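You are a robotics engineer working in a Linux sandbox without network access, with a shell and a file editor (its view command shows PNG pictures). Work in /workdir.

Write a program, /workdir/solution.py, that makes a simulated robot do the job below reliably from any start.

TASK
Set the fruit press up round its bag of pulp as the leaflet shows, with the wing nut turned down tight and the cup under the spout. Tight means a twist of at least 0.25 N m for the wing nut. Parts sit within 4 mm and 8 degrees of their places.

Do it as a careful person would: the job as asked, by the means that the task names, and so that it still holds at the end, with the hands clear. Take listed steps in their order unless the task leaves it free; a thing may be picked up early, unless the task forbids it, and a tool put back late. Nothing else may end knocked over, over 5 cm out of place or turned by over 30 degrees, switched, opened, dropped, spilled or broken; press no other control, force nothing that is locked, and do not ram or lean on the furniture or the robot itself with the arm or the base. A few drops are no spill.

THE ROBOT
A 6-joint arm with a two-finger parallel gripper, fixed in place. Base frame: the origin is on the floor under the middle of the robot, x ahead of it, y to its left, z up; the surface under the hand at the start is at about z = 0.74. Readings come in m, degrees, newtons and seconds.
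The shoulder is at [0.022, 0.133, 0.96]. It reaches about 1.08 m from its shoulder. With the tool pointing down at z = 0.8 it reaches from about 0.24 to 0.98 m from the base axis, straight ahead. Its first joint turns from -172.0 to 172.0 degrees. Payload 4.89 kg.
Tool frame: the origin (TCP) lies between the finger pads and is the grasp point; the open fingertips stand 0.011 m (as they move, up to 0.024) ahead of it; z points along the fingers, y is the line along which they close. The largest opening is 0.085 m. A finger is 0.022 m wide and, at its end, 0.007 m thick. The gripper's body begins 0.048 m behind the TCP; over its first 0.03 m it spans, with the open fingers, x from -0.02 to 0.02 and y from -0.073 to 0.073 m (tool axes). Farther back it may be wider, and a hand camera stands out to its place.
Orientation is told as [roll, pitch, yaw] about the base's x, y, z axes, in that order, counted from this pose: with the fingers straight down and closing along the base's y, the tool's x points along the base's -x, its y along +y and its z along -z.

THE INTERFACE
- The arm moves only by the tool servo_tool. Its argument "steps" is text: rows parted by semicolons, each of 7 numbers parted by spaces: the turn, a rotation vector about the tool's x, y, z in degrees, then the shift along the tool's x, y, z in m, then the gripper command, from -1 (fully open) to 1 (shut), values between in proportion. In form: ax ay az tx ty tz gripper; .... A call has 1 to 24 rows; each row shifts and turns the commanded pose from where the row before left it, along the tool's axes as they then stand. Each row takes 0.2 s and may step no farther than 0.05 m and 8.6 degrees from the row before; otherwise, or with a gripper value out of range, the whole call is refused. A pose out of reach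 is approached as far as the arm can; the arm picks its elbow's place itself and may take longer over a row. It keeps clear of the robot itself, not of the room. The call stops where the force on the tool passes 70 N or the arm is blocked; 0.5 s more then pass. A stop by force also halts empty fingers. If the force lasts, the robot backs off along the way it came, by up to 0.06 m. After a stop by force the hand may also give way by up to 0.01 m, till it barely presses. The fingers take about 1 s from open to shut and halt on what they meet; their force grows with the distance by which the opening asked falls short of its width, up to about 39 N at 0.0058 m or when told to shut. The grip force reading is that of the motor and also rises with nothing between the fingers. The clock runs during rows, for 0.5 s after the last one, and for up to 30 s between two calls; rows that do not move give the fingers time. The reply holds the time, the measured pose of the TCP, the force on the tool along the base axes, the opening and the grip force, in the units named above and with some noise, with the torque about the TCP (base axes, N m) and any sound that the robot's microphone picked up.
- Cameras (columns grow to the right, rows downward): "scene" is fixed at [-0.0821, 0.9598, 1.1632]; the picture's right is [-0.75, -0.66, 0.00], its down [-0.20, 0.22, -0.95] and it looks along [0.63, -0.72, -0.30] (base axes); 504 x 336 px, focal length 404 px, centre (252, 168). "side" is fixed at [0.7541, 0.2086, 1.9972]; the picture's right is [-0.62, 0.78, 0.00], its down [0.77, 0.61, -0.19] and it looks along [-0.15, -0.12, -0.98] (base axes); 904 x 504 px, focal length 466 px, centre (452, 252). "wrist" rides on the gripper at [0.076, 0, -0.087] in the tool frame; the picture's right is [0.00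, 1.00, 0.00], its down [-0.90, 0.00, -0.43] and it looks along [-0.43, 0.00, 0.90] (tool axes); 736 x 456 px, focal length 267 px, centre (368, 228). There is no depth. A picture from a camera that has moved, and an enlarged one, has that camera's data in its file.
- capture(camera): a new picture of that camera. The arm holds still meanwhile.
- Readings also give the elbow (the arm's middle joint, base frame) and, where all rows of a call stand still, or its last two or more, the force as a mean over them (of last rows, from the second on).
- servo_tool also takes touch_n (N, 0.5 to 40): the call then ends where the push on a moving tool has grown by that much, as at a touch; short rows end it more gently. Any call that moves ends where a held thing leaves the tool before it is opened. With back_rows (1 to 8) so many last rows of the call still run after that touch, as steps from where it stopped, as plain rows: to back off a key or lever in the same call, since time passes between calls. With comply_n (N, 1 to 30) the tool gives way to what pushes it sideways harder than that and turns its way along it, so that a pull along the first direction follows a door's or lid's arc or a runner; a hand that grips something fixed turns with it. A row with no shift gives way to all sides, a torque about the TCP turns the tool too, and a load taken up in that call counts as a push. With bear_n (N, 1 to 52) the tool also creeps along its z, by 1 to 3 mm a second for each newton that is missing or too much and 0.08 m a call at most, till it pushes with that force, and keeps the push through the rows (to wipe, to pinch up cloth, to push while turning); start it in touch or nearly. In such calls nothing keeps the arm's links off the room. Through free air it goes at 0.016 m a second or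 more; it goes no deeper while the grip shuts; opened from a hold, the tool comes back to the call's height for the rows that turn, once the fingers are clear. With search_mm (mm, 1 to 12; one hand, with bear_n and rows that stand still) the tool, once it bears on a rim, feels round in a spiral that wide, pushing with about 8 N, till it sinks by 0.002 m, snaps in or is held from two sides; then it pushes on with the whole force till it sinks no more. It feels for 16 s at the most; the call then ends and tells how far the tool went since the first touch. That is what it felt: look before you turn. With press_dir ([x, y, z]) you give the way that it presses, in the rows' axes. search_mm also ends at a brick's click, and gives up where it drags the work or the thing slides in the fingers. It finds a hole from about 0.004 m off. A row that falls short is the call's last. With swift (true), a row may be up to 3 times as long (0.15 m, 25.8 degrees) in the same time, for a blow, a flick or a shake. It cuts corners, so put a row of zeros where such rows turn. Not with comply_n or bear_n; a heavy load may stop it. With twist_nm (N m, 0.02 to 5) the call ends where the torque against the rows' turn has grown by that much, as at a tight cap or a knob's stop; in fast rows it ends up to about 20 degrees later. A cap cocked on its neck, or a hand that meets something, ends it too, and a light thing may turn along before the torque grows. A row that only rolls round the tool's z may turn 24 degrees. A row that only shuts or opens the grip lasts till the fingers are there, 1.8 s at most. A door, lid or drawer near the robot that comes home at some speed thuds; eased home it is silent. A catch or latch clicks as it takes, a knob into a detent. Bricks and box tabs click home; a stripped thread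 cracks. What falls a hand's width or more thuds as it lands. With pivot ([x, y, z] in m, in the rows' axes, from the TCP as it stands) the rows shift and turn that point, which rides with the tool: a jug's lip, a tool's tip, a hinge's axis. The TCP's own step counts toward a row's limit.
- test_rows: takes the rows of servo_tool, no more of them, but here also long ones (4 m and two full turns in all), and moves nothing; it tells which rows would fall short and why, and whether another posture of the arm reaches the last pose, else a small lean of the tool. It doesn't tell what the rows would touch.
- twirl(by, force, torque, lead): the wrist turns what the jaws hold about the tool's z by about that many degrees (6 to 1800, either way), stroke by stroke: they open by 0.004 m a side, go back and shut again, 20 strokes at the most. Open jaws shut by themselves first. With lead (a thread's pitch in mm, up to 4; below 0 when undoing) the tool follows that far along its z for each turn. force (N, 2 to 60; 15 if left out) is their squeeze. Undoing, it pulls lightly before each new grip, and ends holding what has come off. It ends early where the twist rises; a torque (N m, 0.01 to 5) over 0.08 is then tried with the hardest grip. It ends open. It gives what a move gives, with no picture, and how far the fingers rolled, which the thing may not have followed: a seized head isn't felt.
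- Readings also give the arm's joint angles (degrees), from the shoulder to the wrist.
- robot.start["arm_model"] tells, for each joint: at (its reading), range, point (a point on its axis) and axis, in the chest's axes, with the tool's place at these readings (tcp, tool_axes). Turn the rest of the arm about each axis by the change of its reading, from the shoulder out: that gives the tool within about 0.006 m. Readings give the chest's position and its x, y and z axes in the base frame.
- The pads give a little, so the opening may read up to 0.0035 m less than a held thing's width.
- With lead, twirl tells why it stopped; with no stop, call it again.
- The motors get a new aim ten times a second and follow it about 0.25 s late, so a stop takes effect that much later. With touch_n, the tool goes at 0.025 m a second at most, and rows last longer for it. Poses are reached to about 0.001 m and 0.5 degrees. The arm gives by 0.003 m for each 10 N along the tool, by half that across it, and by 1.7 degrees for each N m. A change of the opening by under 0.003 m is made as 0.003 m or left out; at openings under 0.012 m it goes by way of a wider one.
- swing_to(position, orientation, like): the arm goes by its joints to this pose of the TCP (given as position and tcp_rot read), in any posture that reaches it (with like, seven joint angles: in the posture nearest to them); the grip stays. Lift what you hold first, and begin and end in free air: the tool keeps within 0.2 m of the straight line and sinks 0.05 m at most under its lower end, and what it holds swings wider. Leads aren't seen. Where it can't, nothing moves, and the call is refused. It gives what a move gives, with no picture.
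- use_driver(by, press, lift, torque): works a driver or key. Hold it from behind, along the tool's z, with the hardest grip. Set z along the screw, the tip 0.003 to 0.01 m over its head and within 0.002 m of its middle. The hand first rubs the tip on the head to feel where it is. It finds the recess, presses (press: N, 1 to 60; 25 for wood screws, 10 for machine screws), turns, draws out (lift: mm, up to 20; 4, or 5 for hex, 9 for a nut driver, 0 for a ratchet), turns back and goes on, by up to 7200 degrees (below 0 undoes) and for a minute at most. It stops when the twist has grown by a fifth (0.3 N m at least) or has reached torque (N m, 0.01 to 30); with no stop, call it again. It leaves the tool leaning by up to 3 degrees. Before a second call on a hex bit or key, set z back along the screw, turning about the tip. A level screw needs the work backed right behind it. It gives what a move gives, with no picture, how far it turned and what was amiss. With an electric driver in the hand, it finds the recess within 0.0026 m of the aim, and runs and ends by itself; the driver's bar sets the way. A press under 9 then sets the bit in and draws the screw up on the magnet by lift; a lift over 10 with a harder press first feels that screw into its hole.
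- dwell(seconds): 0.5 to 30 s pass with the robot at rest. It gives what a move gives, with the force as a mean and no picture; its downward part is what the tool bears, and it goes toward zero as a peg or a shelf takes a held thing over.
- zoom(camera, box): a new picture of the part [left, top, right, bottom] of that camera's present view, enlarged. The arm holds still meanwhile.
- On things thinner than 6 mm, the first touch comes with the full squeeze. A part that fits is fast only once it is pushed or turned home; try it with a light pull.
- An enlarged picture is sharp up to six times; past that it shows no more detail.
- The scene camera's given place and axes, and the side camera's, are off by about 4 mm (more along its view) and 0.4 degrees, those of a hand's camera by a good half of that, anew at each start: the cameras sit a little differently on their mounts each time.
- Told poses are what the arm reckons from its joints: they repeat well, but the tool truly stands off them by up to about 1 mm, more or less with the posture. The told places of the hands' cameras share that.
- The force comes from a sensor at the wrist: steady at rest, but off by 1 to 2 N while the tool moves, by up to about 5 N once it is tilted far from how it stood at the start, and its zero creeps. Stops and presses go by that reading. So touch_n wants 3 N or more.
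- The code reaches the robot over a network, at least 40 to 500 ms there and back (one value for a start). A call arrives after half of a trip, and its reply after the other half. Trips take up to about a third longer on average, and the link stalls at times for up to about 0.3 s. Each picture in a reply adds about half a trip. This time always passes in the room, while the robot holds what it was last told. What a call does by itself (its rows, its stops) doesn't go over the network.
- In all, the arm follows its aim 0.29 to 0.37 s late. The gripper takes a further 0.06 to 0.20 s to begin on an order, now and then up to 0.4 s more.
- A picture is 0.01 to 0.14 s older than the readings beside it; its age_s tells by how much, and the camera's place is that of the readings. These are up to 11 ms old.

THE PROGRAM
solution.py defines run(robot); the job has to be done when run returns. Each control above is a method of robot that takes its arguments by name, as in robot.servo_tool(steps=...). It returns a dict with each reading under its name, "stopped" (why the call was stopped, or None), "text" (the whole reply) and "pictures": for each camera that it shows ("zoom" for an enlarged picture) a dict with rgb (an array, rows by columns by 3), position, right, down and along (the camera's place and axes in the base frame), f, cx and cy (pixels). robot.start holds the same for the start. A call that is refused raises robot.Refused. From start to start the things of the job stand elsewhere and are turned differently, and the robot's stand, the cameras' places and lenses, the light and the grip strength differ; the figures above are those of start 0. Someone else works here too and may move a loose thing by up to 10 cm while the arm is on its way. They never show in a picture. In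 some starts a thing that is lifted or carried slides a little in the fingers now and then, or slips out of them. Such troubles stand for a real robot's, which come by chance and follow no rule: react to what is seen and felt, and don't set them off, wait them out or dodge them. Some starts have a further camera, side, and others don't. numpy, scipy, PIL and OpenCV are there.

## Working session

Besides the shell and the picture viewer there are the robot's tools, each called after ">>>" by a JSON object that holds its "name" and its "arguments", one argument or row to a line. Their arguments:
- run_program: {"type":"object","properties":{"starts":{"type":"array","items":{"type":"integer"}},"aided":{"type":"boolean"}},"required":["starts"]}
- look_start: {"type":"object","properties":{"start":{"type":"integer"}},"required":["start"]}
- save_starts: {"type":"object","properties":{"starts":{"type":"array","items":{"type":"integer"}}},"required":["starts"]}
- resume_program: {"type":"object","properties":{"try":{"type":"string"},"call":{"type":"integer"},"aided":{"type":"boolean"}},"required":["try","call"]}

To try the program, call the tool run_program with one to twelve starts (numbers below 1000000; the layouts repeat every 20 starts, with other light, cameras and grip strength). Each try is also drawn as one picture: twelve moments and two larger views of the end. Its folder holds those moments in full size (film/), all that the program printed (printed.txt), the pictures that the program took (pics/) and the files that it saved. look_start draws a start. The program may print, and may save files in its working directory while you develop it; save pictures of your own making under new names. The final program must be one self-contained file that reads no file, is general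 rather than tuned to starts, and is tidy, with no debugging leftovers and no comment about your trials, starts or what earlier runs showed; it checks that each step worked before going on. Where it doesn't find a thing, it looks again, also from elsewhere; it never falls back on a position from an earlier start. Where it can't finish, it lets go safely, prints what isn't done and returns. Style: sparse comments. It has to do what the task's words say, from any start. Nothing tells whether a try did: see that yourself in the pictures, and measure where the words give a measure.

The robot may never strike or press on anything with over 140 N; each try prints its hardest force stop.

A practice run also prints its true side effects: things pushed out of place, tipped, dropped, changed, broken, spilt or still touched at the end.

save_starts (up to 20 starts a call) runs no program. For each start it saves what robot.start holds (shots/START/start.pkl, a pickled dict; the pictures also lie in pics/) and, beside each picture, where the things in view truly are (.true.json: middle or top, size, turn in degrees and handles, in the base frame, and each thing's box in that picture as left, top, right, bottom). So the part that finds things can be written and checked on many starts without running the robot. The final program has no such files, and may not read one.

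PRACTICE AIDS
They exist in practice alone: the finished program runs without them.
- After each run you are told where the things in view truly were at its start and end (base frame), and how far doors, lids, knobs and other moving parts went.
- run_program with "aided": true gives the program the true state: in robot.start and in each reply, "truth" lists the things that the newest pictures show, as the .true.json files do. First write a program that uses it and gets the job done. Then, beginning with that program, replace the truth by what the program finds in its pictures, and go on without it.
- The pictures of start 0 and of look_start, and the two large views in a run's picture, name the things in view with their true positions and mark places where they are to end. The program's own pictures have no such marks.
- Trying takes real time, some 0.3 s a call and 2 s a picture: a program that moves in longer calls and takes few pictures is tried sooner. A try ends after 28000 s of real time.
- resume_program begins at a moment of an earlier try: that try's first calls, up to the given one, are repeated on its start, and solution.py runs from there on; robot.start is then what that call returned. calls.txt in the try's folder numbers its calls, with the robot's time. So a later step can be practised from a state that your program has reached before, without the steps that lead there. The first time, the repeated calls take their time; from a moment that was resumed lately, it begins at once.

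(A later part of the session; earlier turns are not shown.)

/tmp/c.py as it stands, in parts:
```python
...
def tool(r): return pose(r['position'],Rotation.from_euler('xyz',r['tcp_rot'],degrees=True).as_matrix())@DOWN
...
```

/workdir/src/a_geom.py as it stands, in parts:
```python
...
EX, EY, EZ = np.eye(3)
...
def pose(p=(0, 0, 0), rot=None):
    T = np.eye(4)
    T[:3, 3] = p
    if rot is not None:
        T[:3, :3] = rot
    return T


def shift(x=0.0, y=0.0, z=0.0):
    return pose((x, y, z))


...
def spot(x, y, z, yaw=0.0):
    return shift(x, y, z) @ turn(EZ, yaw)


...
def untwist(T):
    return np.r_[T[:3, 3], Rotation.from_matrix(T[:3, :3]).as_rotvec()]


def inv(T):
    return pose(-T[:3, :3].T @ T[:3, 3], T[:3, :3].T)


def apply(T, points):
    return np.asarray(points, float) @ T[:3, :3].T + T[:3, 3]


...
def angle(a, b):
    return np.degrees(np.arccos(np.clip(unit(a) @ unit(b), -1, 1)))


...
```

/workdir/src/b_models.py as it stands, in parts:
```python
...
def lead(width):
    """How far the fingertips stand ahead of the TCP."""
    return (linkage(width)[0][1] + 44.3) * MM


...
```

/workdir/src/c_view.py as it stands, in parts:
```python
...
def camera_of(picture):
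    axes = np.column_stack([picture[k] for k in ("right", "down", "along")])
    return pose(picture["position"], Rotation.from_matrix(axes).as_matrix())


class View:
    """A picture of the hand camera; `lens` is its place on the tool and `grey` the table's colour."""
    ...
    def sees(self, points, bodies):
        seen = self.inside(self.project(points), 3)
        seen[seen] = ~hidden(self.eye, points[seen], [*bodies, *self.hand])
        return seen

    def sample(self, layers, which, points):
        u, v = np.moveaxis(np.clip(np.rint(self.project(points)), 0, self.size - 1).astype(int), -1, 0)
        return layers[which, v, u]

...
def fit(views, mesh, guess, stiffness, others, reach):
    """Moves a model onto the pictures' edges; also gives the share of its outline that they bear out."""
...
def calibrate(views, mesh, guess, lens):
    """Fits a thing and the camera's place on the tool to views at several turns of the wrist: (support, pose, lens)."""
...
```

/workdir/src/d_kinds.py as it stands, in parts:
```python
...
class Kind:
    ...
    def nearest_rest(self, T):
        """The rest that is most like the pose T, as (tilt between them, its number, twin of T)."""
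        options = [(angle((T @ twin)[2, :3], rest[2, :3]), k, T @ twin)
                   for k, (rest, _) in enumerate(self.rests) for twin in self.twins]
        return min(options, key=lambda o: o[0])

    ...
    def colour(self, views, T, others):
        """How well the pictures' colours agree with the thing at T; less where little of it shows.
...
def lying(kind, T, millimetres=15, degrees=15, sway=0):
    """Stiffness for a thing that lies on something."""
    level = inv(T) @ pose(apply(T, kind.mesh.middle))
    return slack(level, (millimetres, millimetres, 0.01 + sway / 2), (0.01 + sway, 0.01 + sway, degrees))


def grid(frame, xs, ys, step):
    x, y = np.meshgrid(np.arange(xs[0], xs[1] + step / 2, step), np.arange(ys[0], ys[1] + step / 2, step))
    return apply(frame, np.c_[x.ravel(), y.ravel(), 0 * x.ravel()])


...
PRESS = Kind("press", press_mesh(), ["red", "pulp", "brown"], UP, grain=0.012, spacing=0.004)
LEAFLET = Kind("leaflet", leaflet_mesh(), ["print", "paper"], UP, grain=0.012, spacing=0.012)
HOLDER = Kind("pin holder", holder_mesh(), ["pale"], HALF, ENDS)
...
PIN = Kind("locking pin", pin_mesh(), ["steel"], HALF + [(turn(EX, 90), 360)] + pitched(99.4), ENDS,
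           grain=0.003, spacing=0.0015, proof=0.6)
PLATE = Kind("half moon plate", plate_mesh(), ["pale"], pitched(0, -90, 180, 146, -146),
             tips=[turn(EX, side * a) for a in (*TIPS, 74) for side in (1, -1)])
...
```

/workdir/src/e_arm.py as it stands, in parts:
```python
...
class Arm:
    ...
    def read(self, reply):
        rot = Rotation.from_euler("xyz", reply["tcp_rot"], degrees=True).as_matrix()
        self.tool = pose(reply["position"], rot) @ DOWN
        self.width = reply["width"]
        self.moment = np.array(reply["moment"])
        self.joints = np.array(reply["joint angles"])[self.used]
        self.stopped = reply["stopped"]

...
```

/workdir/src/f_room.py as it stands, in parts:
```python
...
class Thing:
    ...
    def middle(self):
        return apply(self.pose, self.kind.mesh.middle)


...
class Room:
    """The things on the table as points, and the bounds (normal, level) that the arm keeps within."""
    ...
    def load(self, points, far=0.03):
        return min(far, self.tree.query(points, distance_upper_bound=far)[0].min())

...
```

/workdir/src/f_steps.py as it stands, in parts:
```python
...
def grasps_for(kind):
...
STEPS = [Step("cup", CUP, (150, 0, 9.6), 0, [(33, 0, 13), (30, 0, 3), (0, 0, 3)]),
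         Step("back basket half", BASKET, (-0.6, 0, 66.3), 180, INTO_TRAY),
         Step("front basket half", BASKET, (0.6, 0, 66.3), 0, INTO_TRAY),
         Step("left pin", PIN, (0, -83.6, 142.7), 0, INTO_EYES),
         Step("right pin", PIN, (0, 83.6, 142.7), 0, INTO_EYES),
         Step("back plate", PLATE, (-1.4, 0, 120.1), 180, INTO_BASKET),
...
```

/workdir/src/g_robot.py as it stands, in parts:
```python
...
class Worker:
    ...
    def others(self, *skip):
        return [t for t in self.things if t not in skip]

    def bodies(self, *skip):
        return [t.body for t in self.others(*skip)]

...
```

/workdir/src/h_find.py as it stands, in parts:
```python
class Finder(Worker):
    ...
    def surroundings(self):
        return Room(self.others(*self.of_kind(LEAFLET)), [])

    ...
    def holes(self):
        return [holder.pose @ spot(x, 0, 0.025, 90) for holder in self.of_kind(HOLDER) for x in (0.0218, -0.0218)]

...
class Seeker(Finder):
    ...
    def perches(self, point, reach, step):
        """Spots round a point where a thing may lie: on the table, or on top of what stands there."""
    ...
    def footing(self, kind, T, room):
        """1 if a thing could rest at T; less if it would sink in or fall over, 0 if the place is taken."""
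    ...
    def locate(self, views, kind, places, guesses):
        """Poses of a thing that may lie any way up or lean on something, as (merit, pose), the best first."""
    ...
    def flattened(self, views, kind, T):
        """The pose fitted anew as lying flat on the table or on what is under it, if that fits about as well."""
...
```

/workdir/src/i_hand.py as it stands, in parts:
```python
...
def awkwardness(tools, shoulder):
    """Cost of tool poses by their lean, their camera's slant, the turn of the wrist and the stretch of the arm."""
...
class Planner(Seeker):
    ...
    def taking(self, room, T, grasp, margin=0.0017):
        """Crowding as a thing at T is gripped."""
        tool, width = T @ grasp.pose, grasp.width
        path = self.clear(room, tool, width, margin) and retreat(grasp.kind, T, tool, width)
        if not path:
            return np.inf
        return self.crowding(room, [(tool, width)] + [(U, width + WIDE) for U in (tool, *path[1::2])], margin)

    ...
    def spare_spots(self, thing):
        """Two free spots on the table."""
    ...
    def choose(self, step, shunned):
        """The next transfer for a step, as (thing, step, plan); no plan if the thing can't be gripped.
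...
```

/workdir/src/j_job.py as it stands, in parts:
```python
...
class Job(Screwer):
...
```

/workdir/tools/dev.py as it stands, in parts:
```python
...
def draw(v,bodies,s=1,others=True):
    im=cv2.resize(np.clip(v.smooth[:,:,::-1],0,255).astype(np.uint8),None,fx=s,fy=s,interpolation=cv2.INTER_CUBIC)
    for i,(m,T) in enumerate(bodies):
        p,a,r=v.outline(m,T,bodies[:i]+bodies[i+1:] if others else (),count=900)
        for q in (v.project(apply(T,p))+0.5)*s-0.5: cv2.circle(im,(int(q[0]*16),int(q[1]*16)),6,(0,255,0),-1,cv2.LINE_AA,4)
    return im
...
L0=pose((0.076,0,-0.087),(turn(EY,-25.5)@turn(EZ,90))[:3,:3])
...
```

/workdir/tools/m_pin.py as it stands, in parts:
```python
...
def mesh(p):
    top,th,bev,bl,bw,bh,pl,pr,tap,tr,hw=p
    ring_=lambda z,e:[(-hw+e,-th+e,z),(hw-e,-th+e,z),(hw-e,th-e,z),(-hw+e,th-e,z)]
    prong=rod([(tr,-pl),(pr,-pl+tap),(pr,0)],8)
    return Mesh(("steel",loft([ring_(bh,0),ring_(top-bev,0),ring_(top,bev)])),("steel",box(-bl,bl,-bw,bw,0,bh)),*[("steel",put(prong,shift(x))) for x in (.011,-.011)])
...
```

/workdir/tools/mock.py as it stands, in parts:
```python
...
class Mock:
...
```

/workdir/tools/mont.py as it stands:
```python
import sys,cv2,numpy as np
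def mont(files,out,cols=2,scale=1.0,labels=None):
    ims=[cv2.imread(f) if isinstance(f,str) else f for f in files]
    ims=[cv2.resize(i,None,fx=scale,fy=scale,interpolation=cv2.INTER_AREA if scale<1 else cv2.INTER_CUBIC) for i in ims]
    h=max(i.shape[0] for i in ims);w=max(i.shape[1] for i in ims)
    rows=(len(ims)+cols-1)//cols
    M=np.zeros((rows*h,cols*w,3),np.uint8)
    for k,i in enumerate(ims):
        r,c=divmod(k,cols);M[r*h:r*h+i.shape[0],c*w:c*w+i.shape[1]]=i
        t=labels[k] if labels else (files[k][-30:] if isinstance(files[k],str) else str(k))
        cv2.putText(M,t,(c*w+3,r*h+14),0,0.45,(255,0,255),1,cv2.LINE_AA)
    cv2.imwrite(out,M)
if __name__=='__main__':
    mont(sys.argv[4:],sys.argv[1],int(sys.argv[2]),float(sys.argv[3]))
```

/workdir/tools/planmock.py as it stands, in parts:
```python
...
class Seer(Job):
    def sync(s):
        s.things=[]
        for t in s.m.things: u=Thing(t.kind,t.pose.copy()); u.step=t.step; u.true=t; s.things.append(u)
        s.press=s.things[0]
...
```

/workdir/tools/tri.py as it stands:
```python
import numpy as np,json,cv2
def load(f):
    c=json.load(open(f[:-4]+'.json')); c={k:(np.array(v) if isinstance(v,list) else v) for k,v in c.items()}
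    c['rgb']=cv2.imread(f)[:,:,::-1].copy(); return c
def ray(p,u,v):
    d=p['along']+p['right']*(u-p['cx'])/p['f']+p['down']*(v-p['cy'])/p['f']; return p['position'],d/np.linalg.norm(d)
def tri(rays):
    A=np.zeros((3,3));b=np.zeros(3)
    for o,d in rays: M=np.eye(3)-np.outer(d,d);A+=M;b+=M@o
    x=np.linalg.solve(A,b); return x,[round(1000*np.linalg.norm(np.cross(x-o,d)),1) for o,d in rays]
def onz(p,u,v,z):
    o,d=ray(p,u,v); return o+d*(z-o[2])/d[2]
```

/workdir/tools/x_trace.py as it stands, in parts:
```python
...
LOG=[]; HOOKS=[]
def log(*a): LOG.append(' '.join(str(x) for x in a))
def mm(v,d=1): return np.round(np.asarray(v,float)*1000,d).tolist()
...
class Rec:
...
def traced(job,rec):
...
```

View /workdir/v/m.jpg

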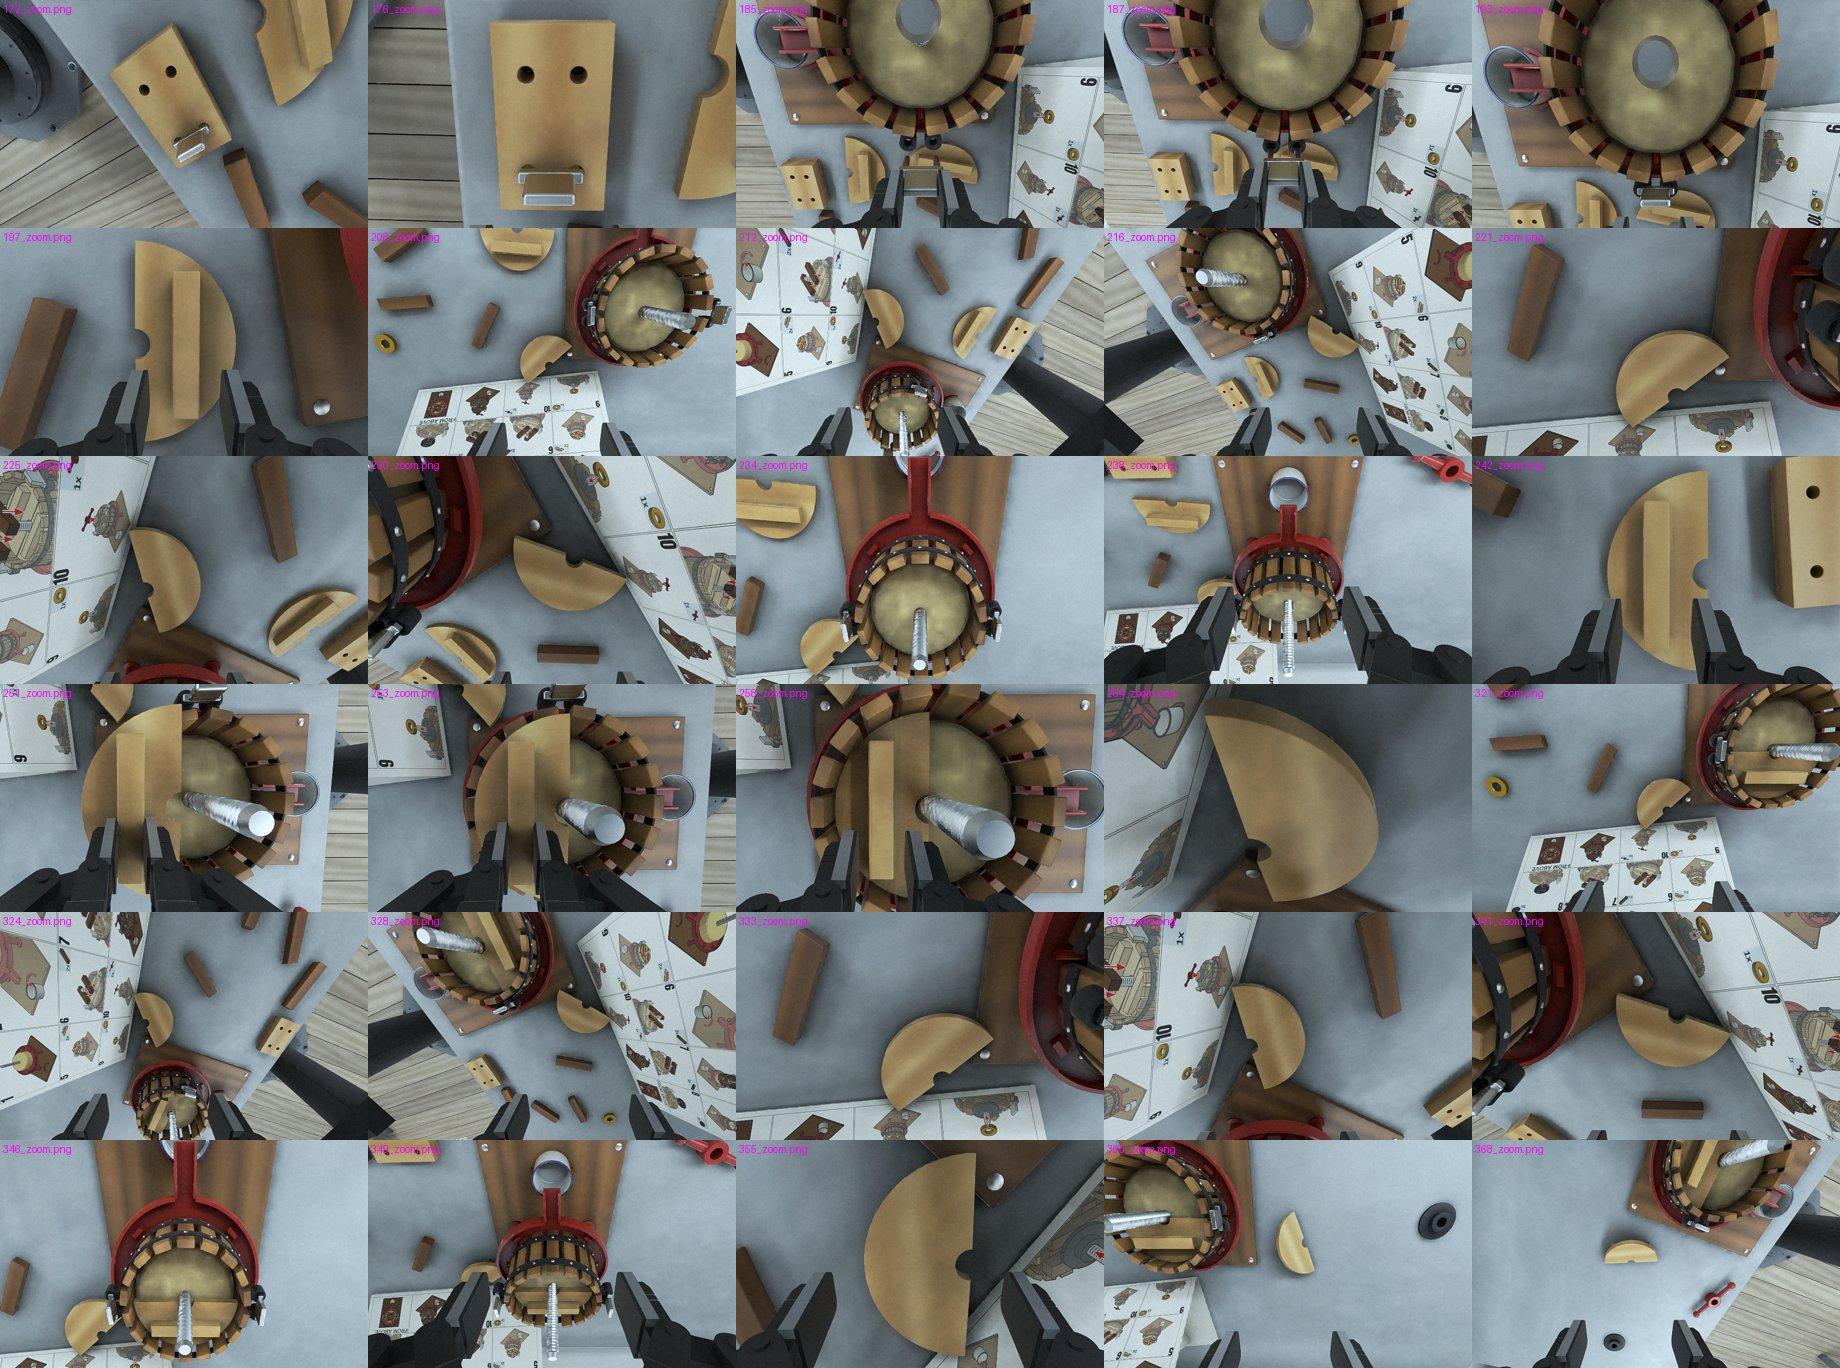

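```bash
cd /workdir && export OMP_NUM_THREADS=1 && sed -n 195,325p runs/024_start202/calls.txt | awk '{printf "%s:%s%s ", $1,int($2),substr($4,1,1)} END{print ""}'; cat > /tmp/s202.py <<'E'
__name__='x'
exec(open('/workdir/tools/planmock.py').read())
def state(k,placed,loose,leaf=None):
    m=Mock(k); rec=Rec(m); job=Seer(rec); job.m=m; traced(job,rec)
    pts=apply(inv(m.P),np.vstack([apply(t.pose,t.kind.mesh.points) for t in m.things]))
    for way in (-EX,EY,-EY): n=m.P[:3,:3]@way; job.bounds.append((n,n@m.P[:3,3]+max((pts@way).max()+.1,.4)))
    for st in STEPS[:placed]:
        t=next(t for t in m.things if t.kind is st.kind and not t.step); t.pose=m.P@st.target; t.step=st
    return m,job
def picviews(run,ns,grey=None):
    out=[]
    for n in ns:
        p=load(f'/workdir/runs/{run}/pics/{n:03d}_zoom.png'); tool=camera_of(p)@inv(L0)
        g=np.median(np.log(p['rgb'][...,:3].reshape(-1,3)+6.),0) if grey is None else grey
        out.append(View(p,tool,0.06,L0,g))
    return out
m,job=state(2,6,None)
print(m.P[:3,3],[ (t.kind.name,t.middle.round(3)) for t in m.things if t.kind in(PLATE,LEAFLET)])
t=next(t for t in m.things if t.kind is PLATE and not t.step)
job.sync(); u=next(x for x in job.things if x.true is t); job.things.remove(u)
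views=picviews('024_start202',(458,462,467))
r=job.locate(views,PLATE,job.perches(np.array([.8,.23,.75]),.04,.004),[])
print([(round(a,2),PLATE.nearest_rest(T)[:2],apply(T,PLATE.mesh.middle).round(3)) for a,T in r[:3]])
T=job.flattened(views,PLATE,r[0][1]); pickle.dump(T,open('/tmp/T202.pkl','wb'))
t.pose=T; job.sync(); u=next(x for x in job.things if x.true is t)
t0=time.time(); print(job.choose(STEPS[6],[]),time.time()-t0); print('\n'.join(LOG))
E
python3 /tmp/s202.py
```

```text
195:474s 196:476s 197:476z 198:476t 199:480s 200:481z 201:485t 202:491s 203:494s 204:494z 205:498s 206:499s 207:500s 208:502s 209:505t 210:509s 211:511s 212:511z 213:514s 214:514z 215:515s 216:520s 217:522s 218:524s 219:524z 220:529t 221:534s 222:536s 223:546s 224:546z 225:550s 226:551s 227:553s 228:555s 229:560t 230:561t 231:561t 232:562t 233:562t 234:567t 235:568t 236:568t 237:569t 238:569t 239:570s 240:577t 241:577t 242:578t 243:578t 244:579t 245:587t 246:587t 247:588t 248:588t 249:589t 250:590s 251:598t 252:598t 253:599t 254:599t 255:599t 256:607t 257:608t 258:608t 259:608t 260:609t 261:610s 262:618t 263:618t 264:619t 265:619t 266:620t 267:627t 268:627t 269:628t 270:628t 271:628t 272:630s 273:631s 274:634s 275:634t 276:640s 277:642s 278:642z 279:642t 280:647s 281:648z 282:648t 283:653s 284:657s 285:657z 286:677t 287:683s 288:684s 289:684z 290:685t 291:690s 292:692s 293:692z 294:692t 295:698s 296:702s 297:703z 298:723t 299:729s 300:731s 301:731z 302:731t 303:735s 304:736z 305:760t 306:766s 307:768s 308:771s 309:771z 310:775s 311:777s 312:779s 313:783t 314:789s 315:791s 316:793s 317:793t 318:797s 319:797z 320:797t 321:802s 322:803z 323:803t 324:809s 325:812s 
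[0.7287 0.0677 0.74  ] [('leaflet', array([ 1.033, -0.306,  0.875])), ('half moon plate', array([0.761, 0.068, 0.873])), ('half moon plate', array([ 0.64 , -0.142,  0.753]))]
[(np.float64(0.83), (np.float64(0.20794090703412813), 4), array([0.8  , 0.229, 0.753])), (np.float64(0.83), (np.float64(0.18097105258502585), 4), array([0.8  , 0.229, 0.753])), (np.float64(0.83), (np.float64(0.18097105258502585), 4), array([0.8  , 0.229, 0.753]))]
(<x.Thing object at 0x7f54b4f97c40>, <x.Step object at 0x7f54b5545150>, None) 141.52184748649597
  0 locate half moon 0.83[-71,-161,13]r4+0 0.33[-70,-163,13]r0+6 0.33[-70,-163,13]r0+6 12s
  0 plan none front plate 0.2s
  0 plan none spare place 0.0s
  0 plan none spare place 0.0s
  0 plan none spare place 0.0s
  0 plan none spare place 0.0s
  0 plan none spare place 0.0s
  0 plan none spare place 0.0s
  0 plan none spare place 0.2s
  0 plan none spare place 0.1s
  0 plan none spare place 0.0s
  0 plan none spare place 0.0s
  0 plan none spare place 0.3s
  0 plan none spare place 0.1s
  0 plan none spare place 0.0s
  0 plan none spare place 0.0s
  0 plan none spare place 0.1s
  0 plan none spare place 0.1s
  0 plan none spare place 0.0s
  0 plan none spare place 0.0s
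  0 plan none spare place 0.3s
  0 plan none spare place 0.1s
  0 plan none spare place 0.0s
  0 plan none spare place 0.0s
  0 plan none spare place 0.2s
  0 plan none spare place 0.1s
  0 plan none spare place 0.0s
  0 plan none spare place 0.0s
  0 plan none spare place 0.3s
  0 plan none spare place 0.2s
  0 plan none spare place 1.1s
  0 plan none spare place 0.0s
  0 plan none spare place 0.0s
  0 plan none spare place 0.0s
  0 plan none spare place 0.2s
  0 plan none spare place 0.2s
```

```bash
cd /workdir && export OMP_NUM_THREADS=1 && cat > /tmp/st.py <<'E'
__name__='x'
exec(open('/workdir/tools/planmock.py').read())
def state(k,placed,P=None):
    m=Mock(k); rec=Rec(m); job=Seer(rec); job.m=m; traced(job,rec)
    if P is not None: m.P=m.things[0].pose=P
    pts=apply(inv(m.P),np.vstack([apply(t.pose,t.kind.mesh.points) for t in m.things]))
    for way in (-EX,EY,-EY): n=m.P[:3,:3]@way; job.bounds.append((n,n@m.P[:3,3]+max((pts@way).max()+.1,.4)))
    for st in STEPS[:placed]:
        t=next(t for t in m.things if t.kind is st.kind and not t.step); t.pose=m.P@st.target; t.step=st
    return m,job
def gd(g): return f'w{mm(g.width)} at{mm((g.pose@g.pads)[:3,3],0)} bite{mm(lead(g.width)-g.pads[2,3])} way{g.pose[:3,2].round(2).tolist()}'
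E
cat > /tmp/s202b.py <<'E'
exec(open('/tmp/st.py').read())
m,job=state(2,6,spot(.73,.05,.74,180))
t=next(t for t in m.things if t.kind is PLATE and not t.step); t.pose=pickle.load(open('/tmp/T202.pkl','rb')); job.sync(); u=next(x for x in job.things if x.true is t)
print('axes',u.pose[:3,:3].T.round(2).tolist(),'top',apply(u.pose,PLATE.cloud)[:,2].max())
room=Room(job.others(u),job.bounds); n=0
for g in grasps_for(PLATE):
    a=awkwardness(u.pose@g.pose,job.arm.shoulder)
    if np.isfinite(a) and g.fits:
        c=job.taking(room,u.pose,g)
        if np.isfinite(c):
            n+=1
            if n%6==1: print(gd(g),'lean',round(angle((u.pose@g.pose)[:3,2],-EZ)),round(float(a),2),round(c,2))
print(n,job.spare_spots(u))
for k,(r,_) in enumerate(PLATE.rests): print(k,r[:3,:3].T.round(2).tolist(),apply(r,PLATE.cloud)[:,2].max())
E
python3 /tmp/s202b.py
```

```text
axes [[0.32, -0.76, 0.56], [-0.92, -0.38, 0.0], [0.21, -0.52, -0.83]] top 0.7808407349757845
0 [array([0.75, 0.31, 0.74]), array([0.85, 0.33, 0.74])]
0 [[1.0, 0.0, 0.0], [0.0, 1.0, 0.0], [0.0, 0.0, 1.0]] 0.025800000000000007
1 [[0.0, 0.0, 1.0], [0.0, 1.0, 0.0], [-1.0, 0.0, 0.0]] 0.0618
2 [[-1.0, 0.0, -0.0], [0.0, 1.0, 0.0], [0.0, 0.0, -1.0]] 0.025800000000000003
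3 [[-0.83, 0.0, -0.56], [0.0, 1.0, 0.0], [0.56, 0.0, -0.83]] 0.04291809615554383
4 [[-0.83, 0.0, 0.56], [0.0, 1.0, 0.0], [-0.56, 0.0, -0.83]] 0.042848497160042576
```

```bash
cd /workdir && cat > tools/sheet.py <<'E'
import sys,glob,os
from PIL import Image, ImageDraw
run,a,b,step=sys.argv[1],int(sys.argv[2]),int(sys.argv[3]),int(sys.argv[4]) if len(sys.argv)>4 else 1
fs=sorted(glob.glob(f'/workdir/runs/{run}/pics/*.png'),key=lambda f:int(os.path.basename(f).split('_')[0]))
print(len(fs)); idx=list(range(len(fs)))[a:b:step]
w,h,c=230,143,8
m=Image.new('RGB',(c*w,((len(idx)+c-1)//c)*h))
for k,j in enumerate(idx):
    i=Image.open(fs[j]).convert('RGB').resize((w,h),Image.LANCZOS); ImageDraw.Draw(i).text((3,3),str(j),fill=(255,0,255)); m.paste(i,((k%c)*w,(k//c)*h))
m.save('/workdir/v/m.jpg',quality=85)
E
python3 tools/sheet.py 024_start201 14 400 4
```

```text
304
```

View /workdir/v/m.jpg

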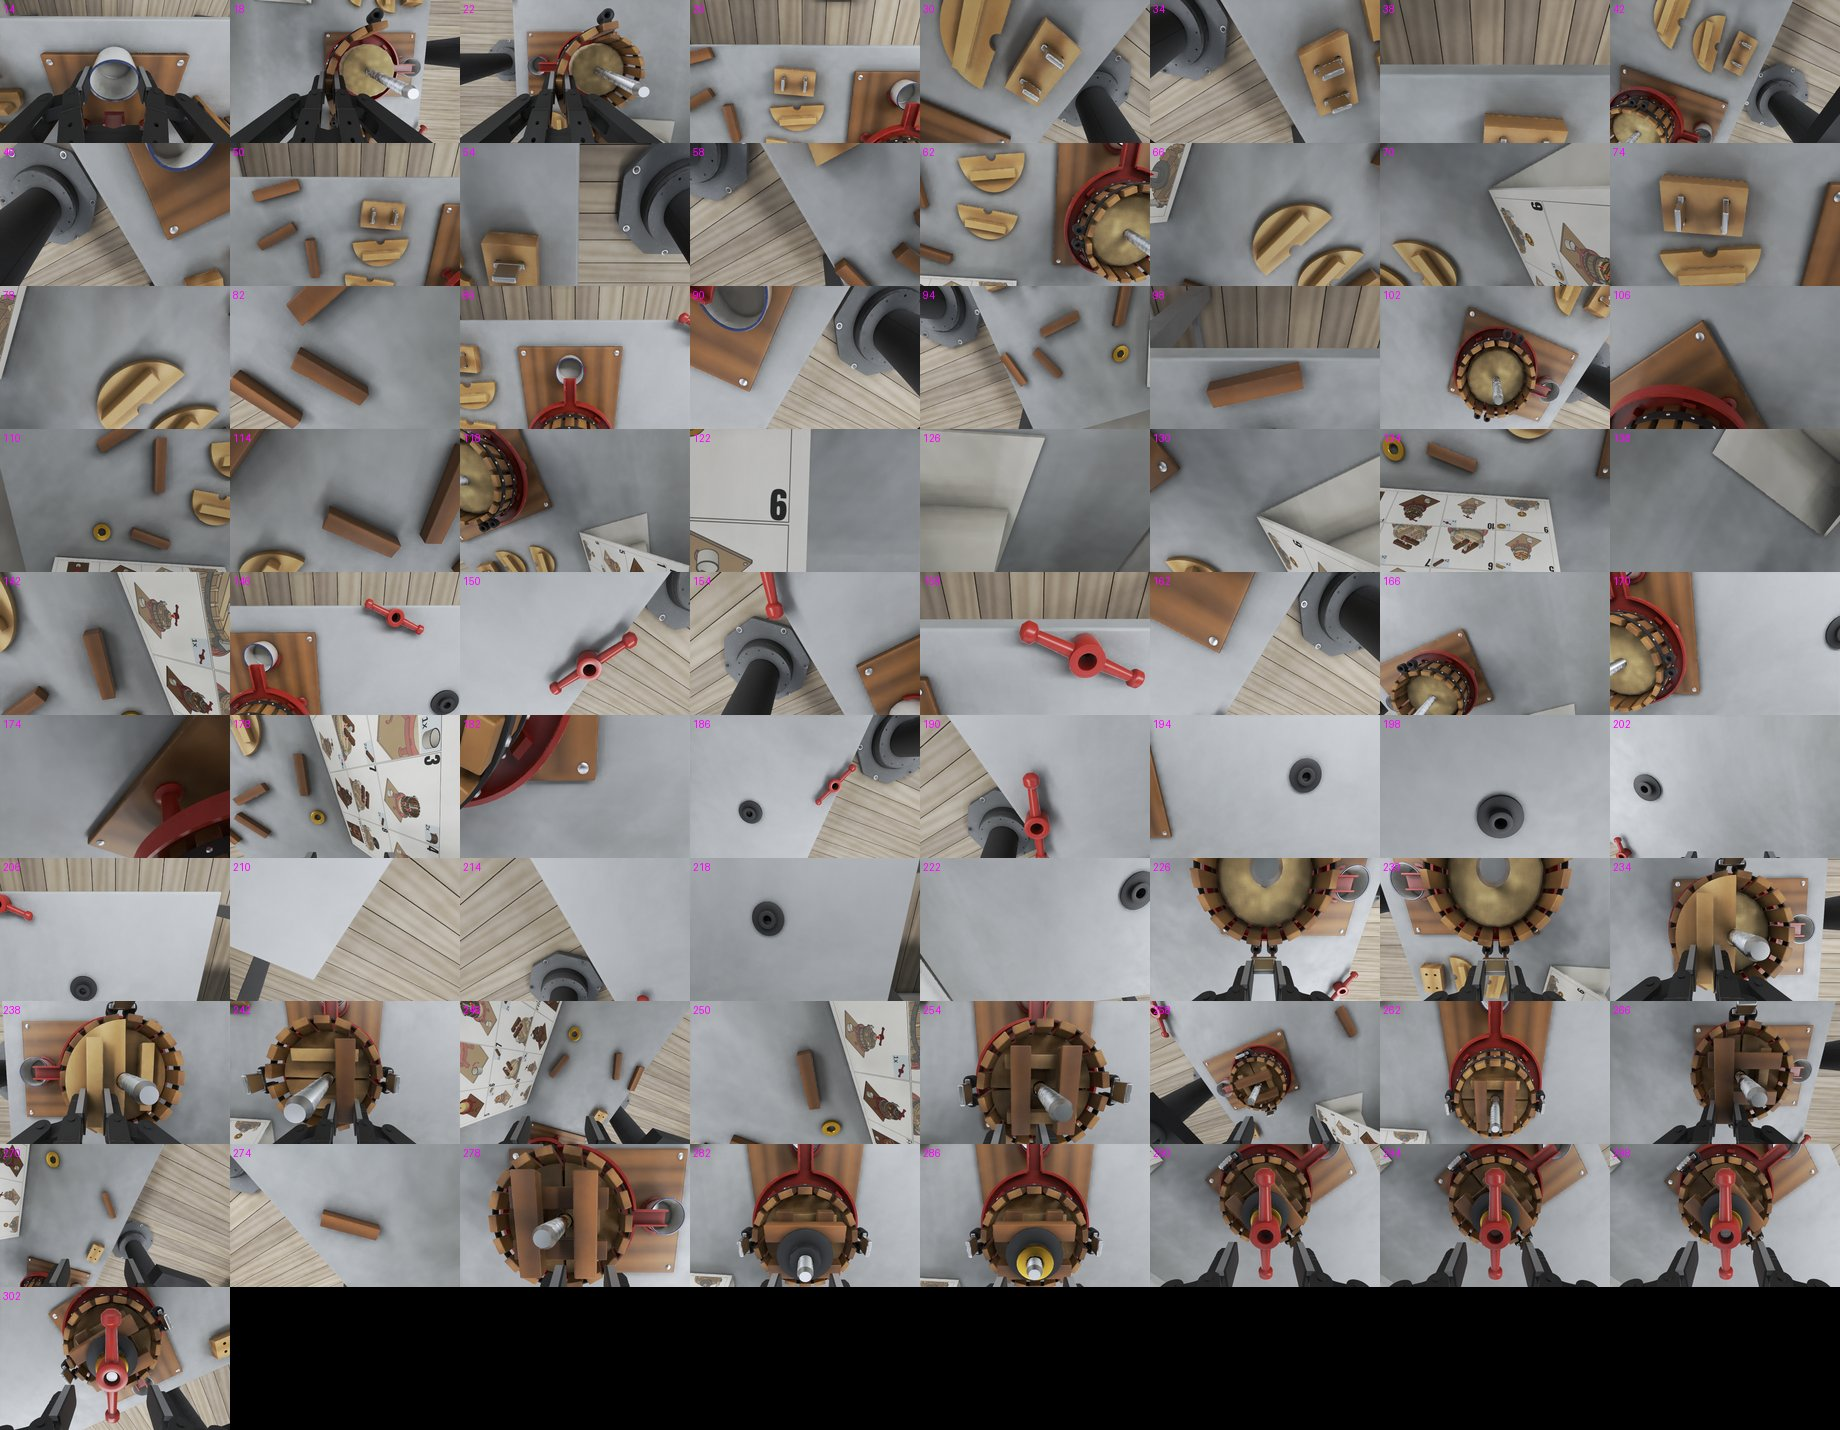

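```bash
cd /workdir && export OMP_NUM_THREADS=1 && cat > tools/replay.py <<'E'
exec(open('/workdir/tools/dev.py').read())
def pics(run): return sorted(glob.glob(f'/workdir/runs/{run}/pics/*.png'),key=lambda f:int(os.path.basename(f).split('_')[0]))
def setup(run,P):
    """lens and grey as the program would have them"""
    fs=pics(run); fs=[f for f in fs if not os.path.basename(f).startswith('000')]
    zs=[i for i,f in enumerate(fs) if 'zoom' in f][:3]
    views=[View(load(fs[i]),camera_of(load(fs[i]))@inv(L0),.085,L0,np.full(3,5.)) for i in zs]
    s,T,lens=max((calibrate(views,PRESS.mesh,P@shift(x,y),L0) for x,y in product((-.004,0,.004),repeat=2)),key=merit_of)
    for v in views: v.camera=v.tool@lens
    beside=grid(T,(-0.12,0.16),(-0.22,0.22),0.008)
    logs=np.log(np.vstack([v.sample(v.smooth[None],0,beside[v.sees(beside,[(PRESS.mesh,T)])]) for v in views])+6)
    grey=np.median(logs[np.ptp(logs-np.median(logs,0),axis=1)<0.15],0)
    all_=pics(run)
    def view(j,w=.06): p=load(all_[j]); return View(p,camera_of(p)@inv(L0),w,lens,grey)
    return s,T,lens,grey,view
def hue_of(v,pts):
    c=np.log(v.sample(v.smooth[None],0,pts)+6)-v.grey; a,b=c[:,0]-c[:,1],c[:,1]-c[:,2]
    return np.percentile(np.degrees(np.arctan2(b,a)),[10,50,90]).round(0),np.median(np.hypot(a,b)).round(2),np.median(c[:,1]).round(2)
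E
cat > /tmp/h201.py <<'E'
exec(open('/workdir/tools/replay.py').read())
s,P,lens,grey,view=setup('024_start201',spot(.63,.05,.74,180)); print(s,grey)
H=spot(.459,-.185,.74,-95); ims=[]
for j in [7,8,9,10,11,12,24,25,26,27,28,29,30,31,32,33,34,35,36,74,224,225]:
    v=view(j); pts=apply(H,HOLDER.skin); top=pts[HOLDER.normals[:,2]>.5]
    if v.sees(top,[]).mean()<.5: print(j,'-'); continue
    T,e=fit([v],HOLDER.mesh,H,lying(HOLDER,H),[],.004)
    side=pts[(HOLDER.normals[:,2]<.5)&v.sees(pts,[(HOLDER.mesh,T)])]
    print(j,f'edges {e:.2f} colour {HOLDER.colour([v],T,[]):.2f}',hue_of(v,top),hue_of(v,side) if len(side) else '')
    if j in (8,25,29,30,31,74): ims.append(draw(v,[(HOLDER.mesh,T)]))
cv2.imwrite('/workdir/v/m.jpg',np.vstack([np.hstack([cv2.resize(i,(600,372)) for i in (ims+ims)[k:k+3]]) for k in (0,3)]))
E
python3 /tmp/h201.py
```

```text
0.8632844798475486 [4.8858 4.9075 4.9254]
7 -
8 edges 0.88 colour 0.88 (array([49., 56., 64.]), np.float32(0.43), np.float32(-0.05)) (array([36., 50., 57.]), np.float32(0.25), np.float32(-0.33))
9 edges 0.99 colour 0.89 (array([47., 58., 64.]), np.float32(0.42), np.float32(0.0)) (array([45., 49., 55.]), np.float32(0.37), np.float32(-0.57))
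10 -
11 -
12 -
24 -
25 edges 1.00 colour 0.93 (array([46., 55., 64.]), np.float32(0.46), np.float32(-0.03)) (array([42., 46., 53.]), np.float32(0.24), np.float32(-0.38))
26 edges 1.00 colour 0.89 (array([45., 53., 61.]), np.float32(0.43), np.float32(0.01)) (array([43., 45., 50.]), np.float32(0.2), np.float32(-0.17))
27 edges 0.99 colour 0.87 (array([49., 54., 59.]), np.float32(0.42), np.float32(-0.02)) (array([41., 47., 51.]), np.float32(0.25), np.float32(-0.36))
28 edges 1.00 colour 0.87 (array([50., 55., 62.]), np.float32(0.45), np.float32(-0.19)) (array([48., 51., 55.]), np.float32(0.29), np.float32(-0.54))
29 edges 0.98 colour 0.86 (array([41., 52., 59.]), np.float32(0.42), np.float32(-0.07)) (array([-78.,  29.,  54.]), np.float32(0.04), np.float32(-0.13))
30 edges 1.00 colour 0.85 (array([44., 55., 63.]), np.float32(0.43), np.float32(-0.11)) (array([26., 44., 49.]), np.float32(0.22), np.float32(-0.61))
31 edges 0.93 colour 0.89 (array([43., 54., 61.]), np.float32(0.46), np.float32(-0.14)) (array([40., 43., 47.]), np.float32(0.21), np.float32(-0.55))
32 edges 1.00 colour 0.96 (array([46., 50., 59.]), np.float32(0.4), np.float32(-0.15)) (array([54., 54., 57.]), np.float32(0.51), np.float32(-0.31))
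33 edges 1.00 colour 0.85 (array([49., 55., 61.]), np.float32(0.45), np.float32(-0.1)) (array([41., 48., 55.]), np.float32(0.25), np.float32(-0.15))
34 edges 0.99 colour 0.92 (array([49., 55., 59.]), np.float32(0.46), np.float32(-0.18)) (array([42., 45., 56.]), np.float32(0.16), np.float32(-0.35))
35 -
36 -
74 edges 1.00 colour 0.88 (array([39., 52., 57.]), np.float32(0.42), np.float32(-0.16)) (array([-9., 42., 51.]), np.float32(0.11), np.float32(-0.32))
224 edges 1.00 colour 0.93 (array([48., 55., 63.]), np.float32(0.46), np.float32(-0.14)) (array([38., 43., 57.]), np.float32(0.13), np.float32(-0.56))
225 -
```

View /workdir/v/m.jpg

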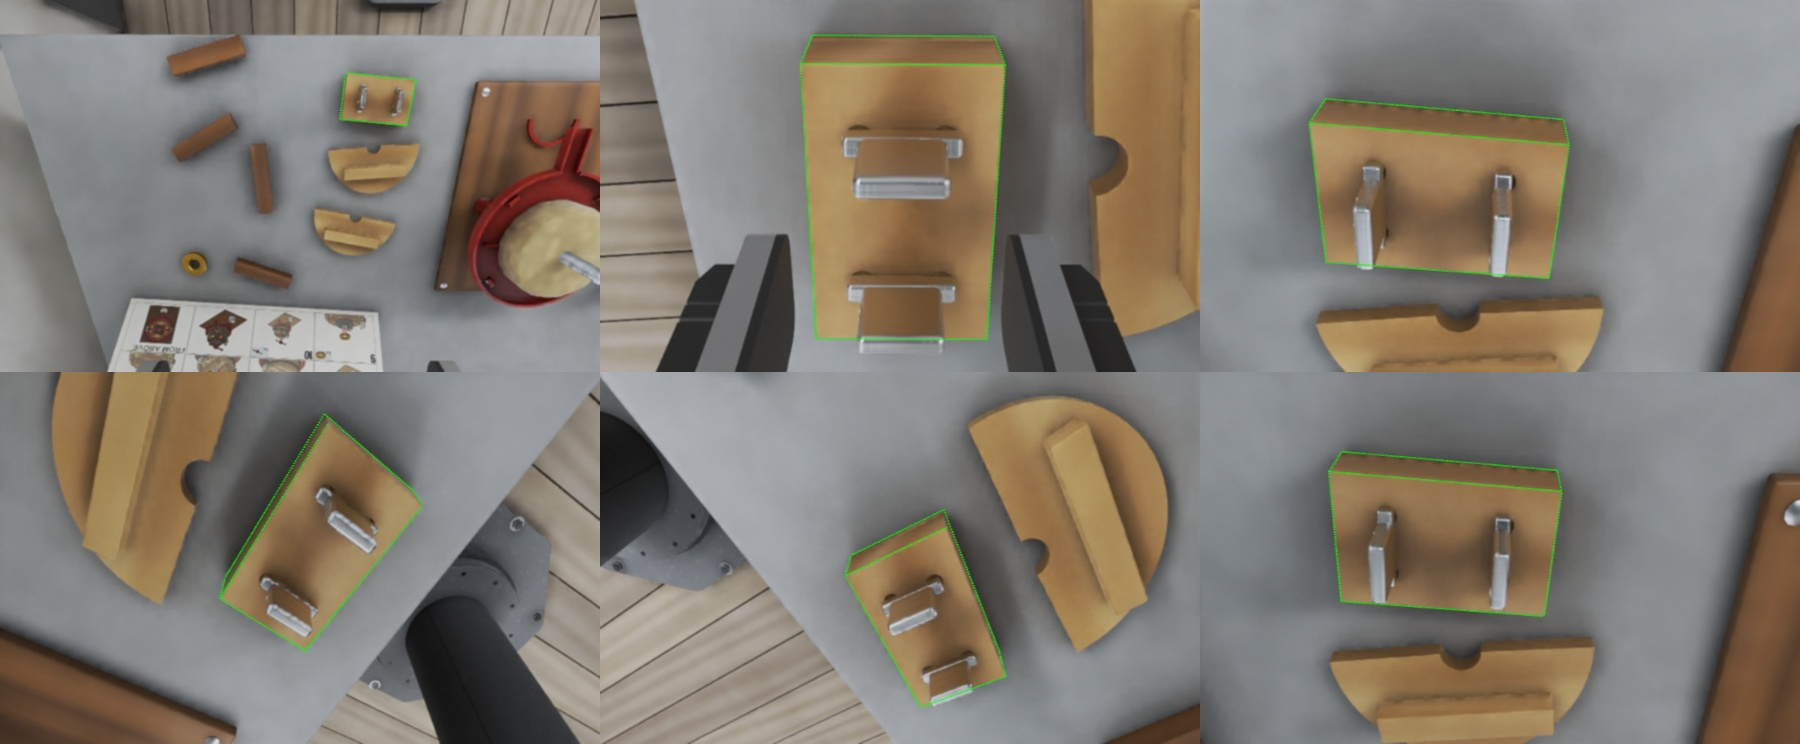

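```bash
cd /workdir && export OMP_NUM_THREADS=1 && awk '$4=="zoom"||$4=="capture"{n++} n>=22&&n<=24{printf "%s:%s%s ", $1,$2,substr($4,1,1)}' runs/024_start201/calls.txt; echo; cat > /tmp/h201b.py <<'E'
exec(open('/workdir/tools/replay.py').read()); exec(open('/workdir/tools/mock.py').read())
s,P,lens,grey,view=setup('024_start201',spot(.63,.05,.74,180))
H=spot(.459,-.185,.74,-95); vs=[view(j) for j in (29,30,31)]
H,e=fit(vs,HOLDER.mesh,H,lying(HOLDER,H),[],.004)
job=Job(Mock(1)); job.press=Thing(PRESS,P); job.things=[job.press,Thing(HOLDER,H)]; ims=[]
for js in ((26,27,28),(29,30,31),(32,33,34)):
  vs=[view(j) for j in js]
  for hole in job.holes():
    for sway in (0,12):
        T,e=fit(vs,PIN.mesh,hole,lying(PIN,hole,sway=sway),job.bodies(),.006)
        print(js,sway,f'edges {e:.2f} colour {PIN.colour(vs,T,job.bodies()):.2f} foot {job.footing(PIN,T,job.surroundings()):.2f}',np.round(untwist(inv(hole)@T)*np.r_[[1000]*3,[57.3]*3],1))
    if js[0]==29: ims+=[draw(v,[(PIN.mesh,T),(HOLDER.mesh,H)],2)[256:656,436:1036] for v in vs]
  r=job.locate(vs,PIN,job.perches(H[:3,3],.05,.003),job.holes()); print('  locate',[(round(a,2),(apply(inv(H)@T,PIN.mesh.middle)*1000).round().tolist()) for a,T in r[:4]])
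cv2.imwrite('/workdir/v/m.jpg',np.vstack([np.hstack(ims[k:k+3]) for k in (0,3)]))
E
python3 /tmp/h201b.py
```

```text
89:191.6z 90:192.2t 91:196.0s 92:201.1s 93:201.2z 94:205.0s 95:206.2s 96:207.9s 97:209.3s 98:210.8s 99:212.6s 100:212.8t 101:218.4s 102:218.6z 103:218.9t 104:223.9s 
(26, 27, 28) 0 edges 0.59 colour 0.95 foot 0.95 [ 0.3 -0.5  0.   0.  -0.  -0.7]
(26, 27, 28) 12 edges 0.60 colour 0.96 foot 0.95 [ 0.5 -0.   0.8  0.9 -0.9 -0.1]
(26, 27, 28) 0 edges 0.72 colour 0.92 foot 0.95 [-0.5 -0.6  0.   0.  -0.   0.3]
(26, 27, 28) 12 edges 0.69 colour 0.91 foot 0.95 [-0.6 -0.2  1.   1.1  1.5  0.1]
  locate [(np.float64(0.65), [-21.0, -1.0, 30.0]), (np.float64(0.56), [22.0, 1.0, 30.0]), (np.float64(0.32), [-55.0, 45.0, 22.0]), (np.float64(0.32), [-2.0, 52.0, 16.0])]
(29, 30, 31) 0 edges 0.73 colour 0.85 foot 0.95 [-0.   0.   0.   0.   0.   0.1]
(29, 30, 31) 12 edges 0.73 colour 0.87 foot 0.95 [-0.3  0.2  0.5  0.4  2.7 -0.3]
(29, 30, 31) 0 edges 0.73 colour 0.88 foot 0.95 [-1.2 -0.7  0.   0.  -0.  -0.2]
(29, 30, 31) 12 edges 0.70 colour 0.84 foot 0.95 [-0.5 -0.6  0.4  0.8  1.2 -0.5]
  locate [(np.float64(0.63), [22.0, -0.0, 29.0]), (np.float64(0.57), [-21.0, -0.0, 29.0]), (np.float64(0.33), [20.0, -4.0, 39.0]), (np.float64(0.3), [-38.0, 38.0, 12.0])]
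(32, 33, 34) 0 edges 0.79 colour 0.93 foot 0.95 [ 0.4 -0.5  0.   0.   0.  -0.7]
(32, 33, 34) 12 edges 0.80 colour 0.94 foot 0.95 [ 0.4 -0.4  0.1  0.3  0.3 -0.9]
(32, 33, 34) 0 edges 0.79 colour 0.89 foot 0.95 [-0.5 -0.7  0.  -0.   0.  -0. ]
(32, 33, 34) 12 edges 0.70 colour 0.83 foot 0.95 [-0.6 -0.3  1.2  0.3 -3.1  2. ]
  locate [(np.float64(0.72), [22.0, 0.0, 29.0]), (np.float64(0.66), [-21.0, -1.0, 29.0]), (np.float64(0.45), [26.0, 1.0, 50.0]), (np.float64(0.26), [29.0, 14.0, 27.0])]
```

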